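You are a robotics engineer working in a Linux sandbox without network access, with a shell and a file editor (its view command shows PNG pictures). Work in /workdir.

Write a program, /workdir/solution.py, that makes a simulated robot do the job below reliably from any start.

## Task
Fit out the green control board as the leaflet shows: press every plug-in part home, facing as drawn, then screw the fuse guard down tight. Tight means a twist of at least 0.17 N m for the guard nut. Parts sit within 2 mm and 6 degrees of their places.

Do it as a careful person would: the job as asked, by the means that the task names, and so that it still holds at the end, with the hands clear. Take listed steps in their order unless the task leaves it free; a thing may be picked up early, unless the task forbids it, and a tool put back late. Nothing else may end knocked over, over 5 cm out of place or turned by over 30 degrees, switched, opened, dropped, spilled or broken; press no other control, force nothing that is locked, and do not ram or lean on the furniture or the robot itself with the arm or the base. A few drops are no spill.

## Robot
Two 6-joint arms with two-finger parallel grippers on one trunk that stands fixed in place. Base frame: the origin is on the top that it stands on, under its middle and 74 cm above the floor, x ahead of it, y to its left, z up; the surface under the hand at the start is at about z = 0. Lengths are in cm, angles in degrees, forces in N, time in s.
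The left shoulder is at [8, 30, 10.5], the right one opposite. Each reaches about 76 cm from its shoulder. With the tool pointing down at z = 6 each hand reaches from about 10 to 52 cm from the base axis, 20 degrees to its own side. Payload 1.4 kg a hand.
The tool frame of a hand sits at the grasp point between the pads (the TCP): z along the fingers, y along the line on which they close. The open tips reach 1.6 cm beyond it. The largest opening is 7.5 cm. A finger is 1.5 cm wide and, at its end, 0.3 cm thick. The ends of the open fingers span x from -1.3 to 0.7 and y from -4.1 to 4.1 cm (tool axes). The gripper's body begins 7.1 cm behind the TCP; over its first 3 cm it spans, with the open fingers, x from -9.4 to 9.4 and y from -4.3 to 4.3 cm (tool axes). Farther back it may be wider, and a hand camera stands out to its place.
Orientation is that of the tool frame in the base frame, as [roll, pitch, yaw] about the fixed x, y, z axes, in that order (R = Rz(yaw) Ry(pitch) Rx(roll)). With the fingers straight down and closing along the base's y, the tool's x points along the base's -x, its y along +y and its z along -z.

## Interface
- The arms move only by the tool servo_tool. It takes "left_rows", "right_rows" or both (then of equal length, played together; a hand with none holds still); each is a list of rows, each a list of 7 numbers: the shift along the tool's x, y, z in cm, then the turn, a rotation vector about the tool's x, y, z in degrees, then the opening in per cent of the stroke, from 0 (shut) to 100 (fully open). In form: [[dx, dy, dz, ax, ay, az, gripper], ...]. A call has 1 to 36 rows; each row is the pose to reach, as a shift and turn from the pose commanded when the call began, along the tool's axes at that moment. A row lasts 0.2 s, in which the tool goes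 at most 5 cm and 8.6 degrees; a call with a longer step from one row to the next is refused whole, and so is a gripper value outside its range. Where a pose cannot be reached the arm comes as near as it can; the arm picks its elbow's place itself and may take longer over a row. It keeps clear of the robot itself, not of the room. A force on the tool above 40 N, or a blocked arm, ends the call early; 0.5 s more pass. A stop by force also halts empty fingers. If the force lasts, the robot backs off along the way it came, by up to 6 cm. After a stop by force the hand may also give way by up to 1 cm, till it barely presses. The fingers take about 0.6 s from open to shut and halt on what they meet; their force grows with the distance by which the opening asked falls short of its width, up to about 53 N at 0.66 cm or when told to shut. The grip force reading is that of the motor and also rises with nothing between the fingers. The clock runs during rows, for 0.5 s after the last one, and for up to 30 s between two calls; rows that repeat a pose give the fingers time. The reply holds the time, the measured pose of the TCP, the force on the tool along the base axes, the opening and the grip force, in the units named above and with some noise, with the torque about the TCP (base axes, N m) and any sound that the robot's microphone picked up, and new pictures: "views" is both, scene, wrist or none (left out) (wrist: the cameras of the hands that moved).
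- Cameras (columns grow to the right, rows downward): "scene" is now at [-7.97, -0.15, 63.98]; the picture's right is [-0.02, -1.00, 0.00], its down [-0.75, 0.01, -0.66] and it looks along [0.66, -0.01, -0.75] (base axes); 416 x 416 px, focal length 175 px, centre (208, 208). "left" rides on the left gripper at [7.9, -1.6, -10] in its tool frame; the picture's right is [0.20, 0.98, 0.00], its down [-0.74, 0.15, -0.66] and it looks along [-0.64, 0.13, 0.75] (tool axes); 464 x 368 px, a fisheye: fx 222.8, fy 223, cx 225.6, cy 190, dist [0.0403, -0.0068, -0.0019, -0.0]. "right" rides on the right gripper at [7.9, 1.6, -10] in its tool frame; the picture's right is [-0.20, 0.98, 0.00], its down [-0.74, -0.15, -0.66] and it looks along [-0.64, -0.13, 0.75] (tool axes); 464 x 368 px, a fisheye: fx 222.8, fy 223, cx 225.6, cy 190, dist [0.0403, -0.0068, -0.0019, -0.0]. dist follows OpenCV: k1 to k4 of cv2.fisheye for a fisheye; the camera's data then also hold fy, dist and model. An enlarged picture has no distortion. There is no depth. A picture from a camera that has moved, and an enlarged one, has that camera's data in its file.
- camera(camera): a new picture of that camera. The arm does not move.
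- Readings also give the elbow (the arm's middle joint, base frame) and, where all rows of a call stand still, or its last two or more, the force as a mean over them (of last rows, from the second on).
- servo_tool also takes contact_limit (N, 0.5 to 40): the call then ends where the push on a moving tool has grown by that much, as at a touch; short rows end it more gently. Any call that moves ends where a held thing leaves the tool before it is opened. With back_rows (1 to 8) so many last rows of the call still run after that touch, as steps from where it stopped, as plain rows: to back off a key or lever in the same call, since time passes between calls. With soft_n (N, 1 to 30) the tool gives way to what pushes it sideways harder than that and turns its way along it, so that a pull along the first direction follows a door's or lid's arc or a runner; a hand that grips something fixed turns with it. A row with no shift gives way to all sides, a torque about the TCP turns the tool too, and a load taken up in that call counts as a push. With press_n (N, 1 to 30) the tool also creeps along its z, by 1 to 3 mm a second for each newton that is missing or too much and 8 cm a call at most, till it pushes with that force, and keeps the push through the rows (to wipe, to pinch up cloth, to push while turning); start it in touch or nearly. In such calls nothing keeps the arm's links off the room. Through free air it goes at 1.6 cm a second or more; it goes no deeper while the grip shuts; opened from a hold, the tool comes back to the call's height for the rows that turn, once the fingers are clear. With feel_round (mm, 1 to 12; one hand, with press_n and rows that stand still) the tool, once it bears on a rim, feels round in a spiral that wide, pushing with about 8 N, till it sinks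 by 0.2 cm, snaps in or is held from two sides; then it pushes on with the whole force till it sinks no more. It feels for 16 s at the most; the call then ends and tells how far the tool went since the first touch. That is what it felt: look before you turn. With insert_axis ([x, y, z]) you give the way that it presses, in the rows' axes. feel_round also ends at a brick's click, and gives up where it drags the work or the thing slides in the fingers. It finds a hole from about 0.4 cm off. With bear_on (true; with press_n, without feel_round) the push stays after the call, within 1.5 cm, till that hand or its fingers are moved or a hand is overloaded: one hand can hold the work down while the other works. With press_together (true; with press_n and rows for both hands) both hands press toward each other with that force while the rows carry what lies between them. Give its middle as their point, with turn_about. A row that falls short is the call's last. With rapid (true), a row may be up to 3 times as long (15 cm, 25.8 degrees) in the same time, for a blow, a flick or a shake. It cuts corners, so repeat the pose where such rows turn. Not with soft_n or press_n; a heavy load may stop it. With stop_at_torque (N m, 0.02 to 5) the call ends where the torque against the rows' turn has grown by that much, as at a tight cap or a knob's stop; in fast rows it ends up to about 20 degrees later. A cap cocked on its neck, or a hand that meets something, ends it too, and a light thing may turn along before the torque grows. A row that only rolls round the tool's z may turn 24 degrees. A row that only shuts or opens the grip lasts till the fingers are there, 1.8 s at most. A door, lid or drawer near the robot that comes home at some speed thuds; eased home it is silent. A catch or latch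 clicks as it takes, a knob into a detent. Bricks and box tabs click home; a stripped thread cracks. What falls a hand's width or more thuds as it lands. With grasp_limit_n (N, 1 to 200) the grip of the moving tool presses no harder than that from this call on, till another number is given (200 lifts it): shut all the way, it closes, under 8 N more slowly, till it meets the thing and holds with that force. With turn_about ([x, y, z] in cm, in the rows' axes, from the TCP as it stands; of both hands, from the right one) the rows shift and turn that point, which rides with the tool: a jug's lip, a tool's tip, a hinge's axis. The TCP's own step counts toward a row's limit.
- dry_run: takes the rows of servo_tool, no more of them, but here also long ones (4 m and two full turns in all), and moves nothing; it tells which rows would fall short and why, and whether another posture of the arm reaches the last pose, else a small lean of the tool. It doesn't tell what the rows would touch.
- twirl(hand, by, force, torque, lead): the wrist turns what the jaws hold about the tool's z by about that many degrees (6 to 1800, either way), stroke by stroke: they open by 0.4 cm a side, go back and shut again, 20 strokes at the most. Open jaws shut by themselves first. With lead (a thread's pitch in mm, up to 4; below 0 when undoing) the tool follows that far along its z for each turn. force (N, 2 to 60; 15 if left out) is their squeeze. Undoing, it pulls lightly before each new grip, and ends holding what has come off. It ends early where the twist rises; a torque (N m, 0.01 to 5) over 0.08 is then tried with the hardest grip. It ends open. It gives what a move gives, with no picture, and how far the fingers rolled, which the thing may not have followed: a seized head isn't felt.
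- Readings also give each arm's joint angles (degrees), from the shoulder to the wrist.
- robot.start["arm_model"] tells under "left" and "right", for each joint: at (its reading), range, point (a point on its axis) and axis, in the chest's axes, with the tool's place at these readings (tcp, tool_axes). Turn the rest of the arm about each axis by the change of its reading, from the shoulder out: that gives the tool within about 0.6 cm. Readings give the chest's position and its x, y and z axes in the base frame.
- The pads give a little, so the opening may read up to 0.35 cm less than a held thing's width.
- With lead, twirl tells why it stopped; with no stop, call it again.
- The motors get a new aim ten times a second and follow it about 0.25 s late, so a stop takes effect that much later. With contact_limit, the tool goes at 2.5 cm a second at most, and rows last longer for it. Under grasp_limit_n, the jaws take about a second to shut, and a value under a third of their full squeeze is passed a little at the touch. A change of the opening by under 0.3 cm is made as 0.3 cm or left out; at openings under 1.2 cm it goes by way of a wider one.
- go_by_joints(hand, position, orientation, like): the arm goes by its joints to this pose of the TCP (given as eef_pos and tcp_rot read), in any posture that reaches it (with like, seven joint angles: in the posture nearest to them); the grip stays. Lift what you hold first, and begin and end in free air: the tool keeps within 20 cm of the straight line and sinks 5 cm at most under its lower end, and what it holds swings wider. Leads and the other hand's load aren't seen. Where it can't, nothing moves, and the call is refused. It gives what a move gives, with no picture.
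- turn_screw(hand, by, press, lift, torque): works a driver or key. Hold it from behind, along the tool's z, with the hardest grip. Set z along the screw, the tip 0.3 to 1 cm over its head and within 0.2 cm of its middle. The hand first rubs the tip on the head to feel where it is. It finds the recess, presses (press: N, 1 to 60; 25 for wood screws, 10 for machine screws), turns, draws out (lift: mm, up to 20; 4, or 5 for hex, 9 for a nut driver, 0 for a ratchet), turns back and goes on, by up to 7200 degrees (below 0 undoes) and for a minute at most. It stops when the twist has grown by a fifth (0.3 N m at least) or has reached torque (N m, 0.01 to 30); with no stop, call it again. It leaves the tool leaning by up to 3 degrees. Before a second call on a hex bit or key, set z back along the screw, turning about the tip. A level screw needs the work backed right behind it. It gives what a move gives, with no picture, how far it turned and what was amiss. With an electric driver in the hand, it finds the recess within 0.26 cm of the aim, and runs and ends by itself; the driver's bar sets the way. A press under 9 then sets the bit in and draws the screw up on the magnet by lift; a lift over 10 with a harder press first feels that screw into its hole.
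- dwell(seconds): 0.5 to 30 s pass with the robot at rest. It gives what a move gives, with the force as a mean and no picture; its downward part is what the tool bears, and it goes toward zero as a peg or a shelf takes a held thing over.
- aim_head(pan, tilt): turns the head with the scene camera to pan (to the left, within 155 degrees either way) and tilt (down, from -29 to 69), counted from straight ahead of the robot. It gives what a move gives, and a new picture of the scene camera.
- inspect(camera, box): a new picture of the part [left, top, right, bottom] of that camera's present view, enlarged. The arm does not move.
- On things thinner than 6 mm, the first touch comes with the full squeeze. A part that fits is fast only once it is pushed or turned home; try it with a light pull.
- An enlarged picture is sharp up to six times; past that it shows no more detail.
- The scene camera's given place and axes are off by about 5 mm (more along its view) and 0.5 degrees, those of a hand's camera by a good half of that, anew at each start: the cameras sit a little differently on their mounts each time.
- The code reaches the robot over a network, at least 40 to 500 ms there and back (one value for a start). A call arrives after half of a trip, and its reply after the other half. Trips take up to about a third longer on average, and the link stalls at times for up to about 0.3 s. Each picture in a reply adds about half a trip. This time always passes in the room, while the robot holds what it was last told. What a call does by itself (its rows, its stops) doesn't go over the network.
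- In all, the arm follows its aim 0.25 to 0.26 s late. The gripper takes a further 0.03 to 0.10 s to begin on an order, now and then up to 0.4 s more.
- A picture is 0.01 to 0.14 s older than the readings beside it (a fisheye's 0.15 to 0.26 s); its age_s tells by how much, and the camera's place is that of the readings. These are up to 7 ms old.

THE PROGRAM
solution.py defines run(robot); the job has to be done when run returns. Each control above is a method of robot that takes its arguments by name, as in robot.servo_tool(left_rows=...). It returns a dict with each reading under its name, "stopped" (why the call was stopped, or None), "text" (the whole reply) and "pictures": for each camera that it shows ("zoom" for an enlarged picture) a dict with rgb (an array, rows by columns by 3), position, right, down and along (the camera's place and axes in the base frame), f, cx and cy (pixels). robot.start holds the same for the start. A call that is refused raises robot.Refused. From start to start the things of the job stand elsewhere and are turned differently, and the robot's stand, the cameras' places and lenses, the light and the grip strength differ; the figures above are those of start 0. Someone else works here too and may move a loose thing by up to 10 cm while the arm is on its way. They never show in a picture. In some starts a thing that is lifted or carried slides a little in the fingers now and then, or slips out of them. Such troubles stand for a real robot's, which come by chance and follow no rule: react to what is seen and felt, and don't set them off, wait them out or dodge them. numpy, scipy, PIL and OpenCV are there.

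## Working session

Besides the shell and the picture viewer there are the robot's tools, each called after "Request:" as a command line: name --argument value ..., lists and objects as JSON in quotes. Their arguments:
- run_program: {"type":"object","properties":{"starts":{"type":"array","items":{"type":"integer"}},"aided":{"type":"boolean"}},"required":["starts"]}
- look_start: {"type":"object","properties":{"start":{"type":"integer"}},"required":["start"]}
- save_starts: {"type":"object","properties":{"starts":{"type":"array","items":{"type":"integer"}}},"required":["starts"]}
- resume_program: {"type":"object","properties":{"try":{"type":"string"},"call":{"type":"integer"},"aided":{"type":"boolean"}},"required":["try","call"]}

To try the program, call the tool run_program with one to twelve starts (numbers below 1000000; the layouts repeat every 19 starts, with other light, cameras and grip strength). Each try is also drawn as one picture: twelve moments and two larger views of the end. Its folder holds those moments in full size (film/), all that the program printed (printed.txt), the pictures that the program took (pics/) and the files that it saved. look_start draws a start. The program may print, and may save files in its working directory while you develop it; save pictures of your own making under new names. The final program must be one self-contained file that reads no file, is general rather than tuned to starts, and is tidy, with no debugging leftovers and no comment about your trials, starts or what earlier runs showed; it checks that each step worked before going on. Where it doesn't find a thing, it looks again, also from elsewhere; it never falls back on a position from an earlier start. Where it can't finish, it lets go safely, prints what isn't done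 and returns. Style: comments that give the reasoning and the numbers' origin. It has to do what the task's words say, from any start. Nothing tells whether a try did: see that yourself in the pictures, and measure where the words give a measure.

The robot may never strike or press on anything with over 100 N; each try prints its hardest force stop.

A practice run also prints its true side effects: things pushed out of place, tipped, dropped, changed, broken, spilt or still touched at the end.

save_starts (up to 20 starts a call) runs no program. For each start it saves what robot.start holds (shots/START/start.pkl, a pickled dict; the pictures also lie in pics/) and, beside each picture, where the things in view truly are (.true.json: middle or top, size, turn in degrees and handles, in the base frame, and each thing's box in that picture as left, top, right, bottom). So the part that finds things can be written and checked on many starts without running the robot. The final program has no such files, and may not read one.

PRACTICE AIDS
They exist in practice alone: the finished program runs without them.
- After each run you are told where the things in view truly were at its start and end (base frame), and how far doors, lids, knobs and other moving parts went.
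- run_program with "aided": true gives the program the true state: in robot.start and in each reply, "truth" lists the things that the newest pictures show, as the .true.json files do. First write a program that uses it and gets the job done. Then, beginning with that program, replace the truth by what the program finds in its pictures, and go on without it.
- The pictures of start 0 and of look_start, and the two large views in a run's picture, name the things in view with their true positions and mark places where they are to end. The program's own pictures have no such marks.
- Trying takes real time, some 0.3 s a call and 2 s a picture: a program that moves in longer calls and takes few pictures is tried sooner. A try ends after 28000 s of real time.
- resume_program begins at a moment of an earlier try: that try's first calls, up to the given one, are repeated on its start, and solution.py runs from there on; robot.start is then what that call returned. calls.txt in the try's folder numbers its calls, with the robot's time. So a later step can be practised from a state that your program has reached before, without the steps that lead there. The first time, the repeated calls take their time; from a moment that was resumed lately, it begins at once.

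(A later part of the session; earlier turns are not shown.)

```bash
cd /workdir && wc -l src/*.py && nproc
```

```text
   194 src/a_geometry.py
    71 src/b_colours.py
   100 src/c_models.py
   367 src/d_vision.py
    67 src/e_arms.py
   259 src/f_table.py
    93 src/g_room.py
   286 src/h_motion.py
   223 src/i_plan.py
    69 src/j_calibration.py
   294 src/k_cell.py
   329 src/l_job.py
  2352 total
2
```

```bash
cd /workdir && cat src/h_motion.py
```

```text
# ----------------------------------------------------------------------------------------------
# Moving an arm
# ----------------------------------------------------------------------------------------------

# Friction lets each joint trail its aim by about this many degrees, and its gears have some play.
BAND = np.array([0.45, 1.3, 1.1, 1.4, 1.0, 1.0])
PLAY = np.array([0.17, 0.09, 0.06, 0.15, 0.18, 0.35])
# N m for each radian that a joint is behind its aim, as the readings of force and pose together show.
STIFFNESS = np.array([80, 80, 80, 10, 10, 10])
# Raised and folded back, out of the head's view of the table and of the other arm's way.
AWAY = np.array([0.0, -40, 85, 10, 0, 0])
# Everything of the job is lower than this, so a hand that stays above it knocks nothing over.
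CEILING = 7.5


class Trouble(Exception):
    """A step didn't go as meant. The job then looks again and tries anew."""


def eased(count):
    shares = np.arange(1, count + 1) / count
    return 0.5 * shares + 0.25 * (1 - np.cos(np.pi * shares))


class Link:
    """The robot, with the last readings that it gave and the sounds that it has heard."""

    def __init__(self, robot):
        self.robot, self.reply, self.heard = robot, robot.start, ""

    def call(self, name, **arguments):
        try:
            reply = getattr(self.robot, name)(**arguments)
        except self.robot.Refused as refusal:
            raise Trouble(f"{name} was refused: {refusal}") from refusal
        if "left_eef_pos" in reply:
            self.reply = reply
        self.heard += str(reply.get("heard", ""))
        return reply

    def enlarge(self, camera, frame):
        return self.call("inspect", camera=camera, box=[float(edge) for edge in frame])["pictures"]["zoom"]


class Arm:
    """Joint angles come in three kinds: aim (as commanded), read (as the motors tell) and joints (as they are)."""

    def __init__(self, link, name):
        self.link, self.name, self.lens = link, name, link.reply["pictures"][name]
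        self.given_mount = inverse(read_pose(link.reply, name)) @ camera_pose(self.lens)
        self.base, self.mount, self.offsets, self.gear_play = BASES[name], self.given_mount, np.zeros(6), PLAY
        self.home, self.grey = self.read, mat_colour(self.lens["rgb"])
        self.aim, self.aim_known, self.opening = self.read, False, STROKE
        self.other, self.held, self.grasp = None, None, None

    def tool_at(self, joints):
        return tool_at(self.base, joints)

    def joints_for(self, tool):
        return joints_for(self.base, tool)

    @property
    def read(self):
        return joints_for(BASES[self.name], read_pose(self.link.reply, self.name))

    @property
    def pull(self):
        """From -1 to 1 for each joint: to which side of its play the motor has drawn it."""
        return np.clip((self.aim - self.read) / (0.85 * BAND), -1, 1)

    @property
    def joints(self):
        return self.read + self.offsets - self.gear_play * self.pull

    @property
    def tool(self):
        return self.tool_at(self.joints)

    @property
    def camera(self):
        return self.tool @ self.mount

    @property
    def width(self):
        return self.link.reply[self.name + "_gripper_width"]

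    @property
    def force(self):
        return np.array(self.link.reply[self.name + "_wrist_force"])

    def strain(self, force, point, moment=0):
        """How far the aim has to lead the joints for the arm to put a force on a point, and a moment."""
        torques = [link[:3, :3] @ axis @ (np.cross(point - link[:3, 3], force) / 100 + moment)
                   for link, axis in zip(links(self.base, self.joints), AXES)]
        return np.degrees(torques / STIFFNESS)

    def felt_aim(self):
        """The aim that explains the force and torque which the motors report."""
        return self.read - self.strain(self.force, self.tool[:3, 3], np.array(self.link.reply[self.name + "_moment"]))

    @property
    def fingers(self):
        return fingers(round(self.width * 20) / 20), self.tool

    @property
    def load(self):
        """The pose of what it holds."""
        return self.tool @ inverse(self.grasp.frame)

    def bulk(self, joints=None):
        load = carry(inverse(self.grasp.frame), skin(self.held.shape, 1.5)) if self.held else np.zeros((0, 3))
        return Bulk(self.base, self.joints if joints is None else joints, max(self.width, self.opening), load)

    def look(self, point, half):
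        """An enlarged view of what lies within half (cm) of a point."""
        lens, (x, y, z) = self.lens, carry(inverse(self.camera), point)
        off = np.arctan2(np.hypot(x, y), z)
        radius = lens["f"] * off * np.polyval([*lens["dist"][::-1], 1], off ** 2)
        size = np.array(lens["rgb"].shape[1::-1])
        # Past six times, an enlarged picture shows no more.
        half = np.clip(lens["f"] * np.arctan(half / norm([x, y, z])), size[0] / 12, 0.4 * size[1])
        middle = np.clip([lens["cx"], lens["cy"]] + radius * unit([x, y]), half + 1, size - half - 1)
        return View(self.link.enlarge(self.name, [*middle - half, *middle + half]), self.camera, self.grey)

    def lose_aim(self):
        self.aim, self.aim_known = self.felt_aim(), False

    def check(self, reply):
        """After a stop or a row that fell short, the robot has another aim than the one it was given."""
        amiss = reply["stopped"] or next((key for key in reply if "out of reach" in key), None)
        if amiss:
            self.lose_aim()
            raise Trouble(f"the {self.name} arm stopped: {amiss}")

    def play(self, path, **options):
        """Aim at these joint angles, one row for each."""
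        path = np.array(path)
        if np.isnan(path).any():
            raise Trouble(f"the {self.name} arm can't reach that far")
        steps = inverse(self.tool_at(self.aim)) @ self.tool_at(path)
        rows = np.c_[steps[:, :3, 3], spin_of(steps), np.full(len(path), 100 * self.opening / STROKE)]
        reply = self.link.call("servo_tool", **{self.name + "_rows": rows.round(4).tolist()}, **options)
        self.aim = path[-1]
        trace_play(self, len(path))
        self.check(reply)

    def grip(self, opening):
        self.opening = float(np.clip(opening, 0, STROKE))
        self.play([self.aim])

    def find_aim(self):
        """Rows count from the robot's own aim, so when that is in doubt, give it a new one outright."""
        aim, tool = self.read, read_pose(self.link.reply, self.name)
        with warnings.catch_warnings():
            warnings.simplefilter("ignore")  # of gimbal lock, which does no harm here
            angles = Rotation.from_matrix(tool[:3, :3]).as_euler("xyz", degrees=True)
        reply = self.link.call("go_by_joints", hand=self.name, position=tool[:3, 3].tolist(), orientation=angles.tolist())
        self.aim, self.aim_known = aim, True
        self.check(reply)

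    def rows_to(self, aim, pace, least=1):
        """The fewest eased rows to an aim, with each at most pace times as long as a plain row may be."""
        for count in range(least, 36):
            path = self.aim + np.outer([0, *eased(count)], aim - self.aim)
            tools = self.tool_at(path)
            far, turned = gap(tools[:-1], tools[1:])
            if max(far.max() / 5, turned.max() / 8.6) < pace:
                break
        return list(path[1:])

    def glide(self, joints):
        """Go briskly and straight in joint space. One call may not turn the tool by half a turn."""
        start, end = self.aim, joints - self.offsets
        tools = self.tool_at(np.linspace(start, end, 20))
        parts = int(gap(tools[:-1], tools[1:])[1].sum() / 170) + 1
        for aim in np.linspace(start, end, parts + 1)[1:]:
            self.play(self.rows_to(aim, 2.3, 2) + [aim], rapid=True)

    def route(self, goal, terrain, other):
        """Joint angles to go through, with 2.2 cm of room save near the ends; None if none are found."""
        start = self.joints
        ends = self.bulk(np.array([start, goal]))
        at_ends, lowest = ends.room(terrain, other), ends.points[..., 2].min(1)

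        def clear(a, b):
            bulk = self.bulk(np.linspace(a, b, int(np.abs(b - a) @ [1, 1, 0.8, 0.5, 0.4, 0.2] / 3) + 3))
            far = norm(bulk.tool[:, None, :3, 3] - ends.tool[:, :3, 3])
            high = bulk.points[..., 2].min(1) >= np.minimum((lowest - 0.3 + 0.4 * far).min(1), CEILING)
            return high.all() and (bulk.room(terrain, other) >= np.minimum((at_ends - 0.3 + 0.15 * far).min(1), 2.2)).all()

        def raised(joints, by):
            return np.clip(joints - [0, by, 0, 0, 0, 0], LIMITS[0] + 4, LIMITS[1] - 4)

        if clear(start, goal):
            return [goal]
        # Ways grow from both ends, first as a person would lift or back off and then by chance, till two meet.
        outs, ins = [[start]], [[goal]]
        for n in range(240):
            ways, far_ways = (outs, ins) if n % 2 else (ins, outs)
            way = ways[0 if n < 6 else CHANCE.integers(len(ways))]
            via = [raised(way[-1], 12), self.joints_for(self.tool_at(way[-1]) @ shift(z=-6)), raised(way[-1], 28), AWAY,
                   *raised(way[-1] + CHANCE.normal(size=(4, 6)) * [25, 15, 20, 25, 20, 20], 10)][n // 2 % 8]
            if leeway(via) > 2 and clear(way[-1], via):
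                ways.append([*way, via])
                for far_way in sorted(far_ways, key=lambda w: 20 * len(w) + np.abs(w[-1] - via).max())[:4]:
                    if clear(via, far_way[-1]):
                        whole = [*way, via, *far_way[::-1]][::1 if n % 2 else -1]
                        for i in range(len(whole) - 2, 0, -1):
                            if len(whole) > 3 and clear(whole[i - 1], whole[i + 1]):
                                del whole[i]
                        return whole[1:]
        return None

    def slide(self, tool, step=0.7):
        """Go straight to a pose, by about step (cm) a row. Joints that reverse have their friction taken up first."""
        start, lag = self.tool, self.aim - self.read
        far, turned = gap(start, tool)
        path = self.joints_for(between(start, tool, eased(min(int(max(far / step, turned / 4)) + 2, 30))))
        move = path[-1] - self.joints
        reverse = (np.sign(move) * lag < 0.4 * BAND) & (np.abs(move) > 0.12)
        trims = np.where(reverse, np.sign(move) * (0.9 * BAND + self.gear_play) - self.offsets, self.aim - self.joints)
        first = self.rows_to(self.joints + trims, 0.9) if reverse.any() else []
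        self.play([*first, *path + trims, path[-1] + trims])

    def lean(self, by):
        """Move the aim by a vector. Against something firm, the soft arm then pushes that way, by 4 to 8 N a cm."""
        tool = self.tool_at(self.aim)
        self.play(self.joints_for(between(tool, shift(*by) @ tool, [*eased(int(norm(by) / 0.6) + 2), 1])))

    def press(self, force, point):
        """Push straight down through a point. Merely aiming deeper would also push sideways, by up to half as much."""
        way = np.sign(self.joints_for(shift(z=-1) @ self.tool) - self.joints)
        aim = self.read + 0.9 * way * BAND + self.strain(-force * Z, point)
        self.play(self.rows_to(aim, 0.3, 2) + [aim])

    def feel(self, force):
        """Let the robot feel round for the hole under what the hand holds, 3 mm wide."""
        self.link.call("servo_tool", **{self.name + "_rows": [[0] * 7] * 3}, press_n=force, feel_round=3,
                       insert_axis=(-Z @ self.tool[:3, :3]).tolist())
        trace("feel", self.link.reply["stopped"], self.link.reply["text"][-260:].replace("\n", " | "))
        self.lose_aim()

    def relax(self):
        """Stop pushing, and stay."""
        self.play(self.rows_to(self.read, 0.4, 2))


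class Approach:
    """Brings the tool to poses that lie near one another, heading the same way (ahead) each time.

    A joint that is nudged sticks and then jumps, but after the same run-up it stops at about the same
    place. So each try takes the run-up anew, with the aim trimmed by what the last one missed.
    """

    def __init__(self, arm, tool, ahead):
        self.arm, self.ahead, self.gain = arm, ahead, 0.9
        self.way = np.where(arm.joints_for(shift(*ahead) @ tool) < arm.joints_for(tool), -1, 1)
        self.trim = self.way * (0.9 * BAND + arm.gear_play) - arm.offsets

    def run(self, tool, run_in=0.0, force=0.0):
        """Go to a pose, straight over the last run_in cm, at whose end it may meet something and push on it.

        Gives by how many cm the tips missed that line, and by how many they fell short.
        """
        arm, tips = self.arm, carry(tool, TIP * Z)
        lengths = run_in * (1 - np.r_[0, eased(int(run_in / 0.5) + 2) if run_in else []])
        path = arm.joints_for(pose(None, -np.outer(lengths, self.ahead)) @ tool) + self.trim
        run_up = path[0] - 2.6 * np.outer(1 - np.r_[0, eased(4)], self.way * BAND)
        end = path[-1] + arm.strain(force * self.ahead, tips)
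        arm.play([*arm.rows_to(run_up[0], 0.5, 2), *run_up[1:], *path[1:], *np.linspace(path[-1], end, 3 if force else 2)[1:]])
        miss = tips - carry(arm.tool, TIP * Z)
        short = miss @ self.ahead
        trace_run(self, tool, run_in, force, miss, short)
        goal = shift(*-short * self.ahead) @ tool if run_in else tool
        # Part of each miss is chance, so later ones count for less.
        self.trim = self.trim + self.gain * (arm.joints_for(goal) - arm.joints)
        self.gain = max(0.65 * self.gain, 0.4)
        return norm(miss - short * self.ahead), short

    def settle(self, tool, within):
        for _ in range(3):
            aside, short = self.run(tool)
            if np.hypot(aside, 0.3 * short) < within and gap(self.arm.tool, tool)[1] < 10 * within:
                break
```

```bash
cd /workdir && cat src/k_cell.py
```

```text
# ----------------------------------------------------------------------------------------------
# The work place: both arms, and what is known of the things in it
# ----------------------------------------------------------------------------------------------

class Cell:
    def __init__(self, robot):
        self.link = Link(robot)
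        self.arms = left, right = [Arm(self.link, name) for name in BASES]
        left.other, right.other = right, left
        self.board, self.things = None, []
        self.ground, self.clutter = Terrain(FOOTING), []
        self.head_error, self.barred = np.eye(4), []

    def holder(self, thing):
        return next((arm for arm in self.arms if arm.held is thing), None)

    def lying(self):
        return [thing for thing in self.things if not self.holder(thing)]

    def models(self, *without):
        return [thing.model for thing in self.lying() if thing not in without]

    def terrain(self, *without, clutter=True):
        return Terrain(self.models(*without) + self.clutter * clutter, self.ground)

    def firm(self, thing):
        """What a part may be lying on."""
        return Terrain([t.model for t in self.lying() if t is not thing and (not t.loose or t.name == "guard")])

    # ------------------------------------------------------------------ going about

    def travel(self, arm, joints, terrain=None):
        """Go to some joint angles. The other arm gets out of the way first, unless it holds something."""
        terrain, other = terrain or self.terrain(), arm.other
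        if not other.held and np.abs(other.joints - AWAY)[1:].max() > 6:
            self.go(other, AWAY, terrain)
        self.go(arm, joints, terrain)

    def go(self, arm, joints, terrain):
        way = arm.route(joints, terrain, arm.other.bulk()) if leeway(joints) > 0 else None
        if way is None:
            raise Trouble(f"the {arm.name} arm has no free way")
        trace("go", arm.name, len(way), joints)
        for step in way:
            if not arm.aim_known and arm.bulk().points[:, 2].min() > CEILING:
                arm.find_aim()
            arm.glide(step)
        # Friction alone doesn't keep a joint this far from its aim.
        if (np.abs(arm.aim - arm.read) > 2.5 * BAND + 0.5).any():
            trace("astray", arm.name, arm.aim - arm.read)
            arm.aim_known = False

    def park(self, pan=0):
        terrain = self.terrain()
        for arm in self.arms:
            joints = AWAY + [pan * np.sign(arm.base[1]), 0, 0, 0, 0, 0]
            if np.abs(arm.joints - joints).max() > 6:
                self.go(arm, joints, terrain)

    def look_from(self, arm, joints, costs, terrain, low=CEILING - 1):
        """Go to the cheapest of these postures that has room."""
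        order = np.argsort(costs)[:600]
        for few in np.split(order, range(20, len(order), 20)) if len(order) else []:
            bulk = arm.bulk(joints[few])
            roomy = few[(bulk.room(terrain) > 2) & (bulk.points[..., 2].min(1) > low)]
            if len(roomy):
                return self.travel(arm, joints[roomy[0]], terrain)
        raise Trouble(f"the {arm.name} hand has nowhere to look from")

    # ------------------------------------------------------------------ seeing from the head

    def overview(self):
        """The table as the head sees it, enlarged five times, from the arms' feet to the far edge."""
        side = self.link.robot.start["pictures"]["scene"]["rgb"].shape[0] // 5
        tiles = [self.link.enlarge("scene", (u, v, u + side, v + side))
                 for v in (128, 128 + side) for u in range(0, 5 * side, side)]
        trace_keep("tiles", tiles)
        return panorama(tiles, 5, self.head_error)

    def strangeness(self, view):
        balls = []
        for arm in self.arms:
            bulk = arm.bulk()
            balls += [*zip(bulk.balls, RADII + 0.3), *((point, 1.8) for point in bulk.points)]
        strangeness = Strangeness(view, FOOTING + [thing.model for thing in self.lying()], balls)
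        self.ground = Terrain(FOOTING, strangeness.keep_out)
        return strangeness

    def begin(self):
        """Raise the arms, find the board, and learn the arms' errors from it."""
        for arm in self.arms:
            arm.find_aim()
            arm.glide(arm.joints - [0, 20, 0, 0, 0, 0])
            arm.glide(AWAY)
        for pan in (0, 25, -25):
            self.link.call("aim_head", pan=pan, tilt=58)
            view = self.overview()
            fit = find_fixture(view, "board", FOOTING)
            trace_fit("board", fit)
            if fit.support > 0.5:
                break
        else:
            raise Trouble("the board is nowhere to be seen")
        self.board = Thing("board", laid_flat(view, fit.frame))
        self.things = [self.board]
        self.things += [Thing(name, laid_flat(view, find_fixture(view, name, FOOTING + self.models()).frame))
                        for name in ("rack", "tray")]
        self.strangeness(view)
        calibration = Calibration(self.arms, self.board)
        for arm in self.arms:
            self.calibrate(arm, calibration)

    def calibrate(self, arm, calibration):
        board, terrain, been, greys = self.board, self.terrain(), [], []
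        for opening in (7, 1.5, 3, 7, 2, 4, 7):
            joints, sights = lookouts(arm, board.middle, (28, 30), 50)
            # Each posture should differ from the earlier ones in as many joints as may be.
            novelty = np.min([np.sqrt(np.abs(joints - j) @ np.diag([2, 1, 1, 1, 1.5, 0.5])).sum(1) for j in been]
                             or [-sights[:, 2]], 0)
            arm.opening = opening
            # Till the errors are known, the hand may be 4 cm from where it is read.
            self.look_from(arm, joints, -novelty, terrain, CEILING + 4)
            been.append(arm.joints)
            view = arm.look(board.middle, 17)
            pixels = grid(40, view.size[0] / 40).reshape(-1, 2) + view.size / 2
            bare = view.cast(pixels, self.models() + [arm.fingers])[1] < 0
            bare &= self.ground.over(view.on_level(pixels), 0.1) > -0.1
            if bare.sum() > 100:
                greys.append(mat_colour(sample(view.rgb, pixels[bare]) * arm.grey))
                arm.grey = np.median(greys, 0)
                view = View(view.picture, view.camera, arm.grey)
            yaw = np.degrees(np.arctan2(board.frame[1, 0], board.frame[0, 0]))
            guess = find_flat(view, board.shape, FLAT_SIGNS["board"], [arm.fingers], board.middle[:2], (6, 6),
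                              yaw + np.arange(-9, 10, 3))
            fit = Fit([view], board.shape, guess, [arm.fingers], 1.5, (2, 2, 2, 5, 5, 5))
            fit = Fit([view], board.shape, fit.frame, [arm.fingers], 0.6, (2, 2, 2, 5, 5, 5))
            trace_fit("calibration", fit)
            if fit.support > 0.45:
                calibration.add(arm, fit)
            if opening < 5:
                fit = Fit([arm.look(carry(arm.tool, -Z), 4.5)], *arm.fingers, reach=0.6, spread=(0.4,) * 3 + (0.6,) * 3,
                          pivot=arm.tool[:3, 3])
                trace_fit("fingers", fit)
                if fit.support > 0.3:
                    calibration.add(arm, fit)
            calibration.solve()
        if calibration.count(arm) < 3:
            raise Trouble(f"the {arm.name} hand's camera doesn't find the board")

    def survey(self, wanted, pan=0):
        """Find the loose things anew, from the head. wanted: the parts that should be lying about."""
        self.park(pan)
        self.link.call("aim_head", pan=0, tilt=58)
        view = self.overview()
        self.things = [self.board] + [t for t in self.things if t.name in PARTS and (not t.loose or self.holder(t))]
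        # The board doesn't move, so where it seems to, the head's camera is off.
        fit = Fit([view], *self.board.model, self.models(self.board), 1.5, (0.6,) * 6, pivot=view.eye)
        trace_fit("head", fit)
        error = self.board.frame @ inverse(fit.frame)
        self.head_error, view.camera = error @ self.head_error, error @ view.camera
        for name in ("rack", "tray"):
            fit = find_fixture(view, name, FOOTING + self.models())
            trace(name, fit.support, fit.frame[:3, 3])
            if fit.support > 0.3:
                self.things.append(Thing(name, laid_flat(view, fit.frame)))
        if "guard" in wanted:
            fit = find_guard(view, self.models(), Terrain(self.models()))
            if fit and fit.support > 0.4:
                self.things.append(Thing("guard", fit.frame))
        strangeness = self.strangeness(view)
        self.things += strangeness.parts([name for name in wanted if name != "guard"], self.barred)
        self.clutter = [(LUMP, shift(x, y)) for x, y, _ in strangeness.clutter()]
        trace_view("survey", view, self.models() + self.clutter)
        trace("survey", *[f"{t.name} {t.middle.round(1)}" for t in self.things])

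    # ------------------------------------------------------------------ seeing from a hand

    def around(self, point, *without):
        return [thing.model for thing in self.lying()
                if thing not in without and norm(thing.middle - point) < thing.shape.reach + 12]

    def examine(self, thing, arm):
        """Look at a part from two sides and learn its pose, and that of whatever may be in the fingers' way."""
        terrain, views, guard = self.terrain(), [], thing.name == "guard"
        for _ in range(2):
            joints, sights = lookouts(arm, thing.middle, (24, 30) if guard else (19, 28), 50)
            rays = unit(sights)
            costs = np.abs(joints - arm.joints).max(1) / 70 + 3 * (1 + rays[:, 2]) + norm(sights) / 5
            if views:
                apart = np.degrees(np.arccos(rays @ unit(thing.middle - views[0].eye)))
                costs += np.abs(apart - 38) / 6
            self.look_from(arm, joints, costs, terrain)
            views.append(arm.look(thing.middle, thing.shape.reach + 3.5))
        near = [t for t in self.lying() if t is not thing and t is not self.board and t.name not in FIXTURES and t.loose
                and norm(t.middle - thing.middle) < min(thing.shape.reach, 3) + t.shape.reach + 3]
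        others, firm = self.around(thing.middle, thing, *near), self.firm(thing)
        if guard:
            fit = Fit(views, *thing.model, others, 1.2, (1, 1, 0.5, 2, 2, 4), slack=0.1)
        else:
            fit = recognise(views, thing.shape, thing.middle, 1.6, others, [thing.frame], slack=0.12, terrain=firm)
        trace_fit("examine " + thing.name, fit)
        if fit.support < 0.42 or fit.merit < 1:
            self.barred.append((thing.name, thing.middle))
            raise Trouble(f"there is no {thing.name} where the head saw one")
        for view, seen in zip(views, fit.frames):
            view.camera = fit.frame @ inverse(seen) @ view.camera
        thing.place(fit.frame)
        for fixture in self.things:
            if fixture.name in ("rack", "tray") and fixture.distance(thing.middle) < 4:
                fit = Fit(views, *fixture.model, self.around(thing.middle, fixture), 0.7, (0.4, 0.4, 0.2, 0.2, 0.2, 0.7),
                          pivot=thing.middle)
                trace_fit(fixture.name, fit)
                fixture.frame = shift(z=-fit.pivot[2] + carry(inverse(fit.frame), fit.pivot)[2]) @ fit.frame
        for neighbour in near:
            if neighbour.name != "guard" and all(v.inside(v.project(neighbour.middle), 10) for v in views):
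                fit = recognise(views, neighbour.shape, neighbour.middle, 1.0, self.around(thing.middle, neighbour),
                                [neighbour.frame], count=5, terrain=firm)
                trace_fit("neighbour " + neighbour.name, fit)
                if fit.support > 0.4:
                    neighbour.frame = fit.frame
                    self.rest(neighbour)
        self.follow(thing, views, thing.frame, self.around(thing.middle, thing), (0.2,) * 3 + (4,) * 3)
        self.rest(thing)
        thing.sharp = True

    def rest(self, thing):
        """A part neither floats nor sinks in, which is surer than the height that the pictures give."""
        firm, points = self.firm(thing), carry(thing.frame, skin(thing.shape))
        sunk, afloat = -firm.over(points, -0.3).min(), firm.over(points, 0.2).min()
        trace("rest", thing.name, sunk, afloat)
        thing.frame = shift(z=sunk if 0 < sunk < 0.7 else -afloat if 0 < afloat < 0.6 else 0) @ thing.frame

    def follow(self, thing, views, guess, others, spread, axes=None):
        """Fit a part near a guess. Gives how far from it the part is, in cm and degrees.

        Some parts differ only in a stripe or a pin when turned, so what each view says of that adds up.
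        """
        # A wide search may settle on the wrong edges, so it has to do clearly better than a narrow one.
        narrow, wide = (Fit(views, thing.shape, guess, others, reach, spread, axes) for reach in (0.18, 0.7))
        first = wide if wide.merit > narrow.merit + 0.25 and wide.support > narrow.support + 0.04 else narrow
        fits = {a: Fit(views, thing.shape, first.frame @ turn(a * Z), others, 0.3, spread, axes) if a else first
                for a in thing.facings}
        for a, fit in fits.items():
            thing.facings[a] += fit.merit
        best = max(thing.facings, key=thing.facings.get)
        fit = fits[best]
        trace("facings", thing.name, *thing.facings.values(), "narrow", narrow.support, narrow.merit, "wide", wide.support, wide.merit)
        thing.facings = {(a - best) % 360: merit for a, merit in thing.facings.items()}
        thing.frame = fit.frame
        if fit.support < 0.5 and thing.name != "guard":
            again = recognise(views, thing.shape, thing.middle, 1.2, others, [fit.frame], depth=0.3)
            trace("again", fit.support, fit.merit, again.support, again.merit)
            if again.merit > fit.merit + 1.2 and again.support > fit.support + 0.1:
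                fit = again
                thing.place(fit.frame)
        trace_fit("follow " + thing.name, fit, guess)
        if fit.support < 0.3:
            raise Trouble(f"the {thing.name} isn't where it should be")
        return np.array([norm(thing.middle - carry(guess, thing.shape.middle)), thing.shape.differ(guess, thing.frame)])

    def look_in_hand(self, arm, margin=0.0):
        """Measure how a hand holds its part. The pads keep it centred and square between them.

        Gives whether it lies much as thought, and the views.
        """
        thing, tool = arm.held, arm.tool
        if arm.width < arm.grasp.width - 0.55:
            arm.held = None
            raise Trouble(f"the {thing.name} has slipped out")
        views = close_ups(arm, thing, arm.load, margin)
        others = self.around(tool[:3, 3]) + [a.fingers for a in self.arms]
        moved = self.follow(thing, views, arm.load, others, (0.2, 0.1, 0.2, 2, 4, 2), tool[:3, :3])
        trace("in hand", (thing.middle - carry(arm.load, thing.shape.middle)) @ tool[:3, :3], spin_of(thing.frame @ inverse(arm.load)) @ tool[:3, :3])
        change = inverse(thing.frame) @ arm.load
        arm.grasp = replace(arm.grasp, frame=inverse(thing.frame) @ tool, centre=carry(change, arm.grasp.centre))
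        return (moved < (0.4, 8)).all(), views


LUMP = Shape([box("print", (1, 1), (0, 3))])


def close_ups(arm, thing, frame, margin):
    """Views of a part that is thought to be at a pose. Of the guard it is the ends that count."""
    if thing.name == "guard":
        return [arm.look(carry(frame, (x, 0, 0.4)), 3.5 + margin) for x, _ in STUDS]
    return [arm.look(carry(frame, thing.shape.middle), thing.shape.reach + 0.8 + margin)]


def laid_flat(view, frame):
    """The pose that looks the same in a far view and lies on the table."""
    yaw = np.degrees(np.arctan2(frame[1, 0], frame[0, 0]))
    return pose(spin(yaw * Z), view.on_level(view.project(frame[:3, 3])))
```

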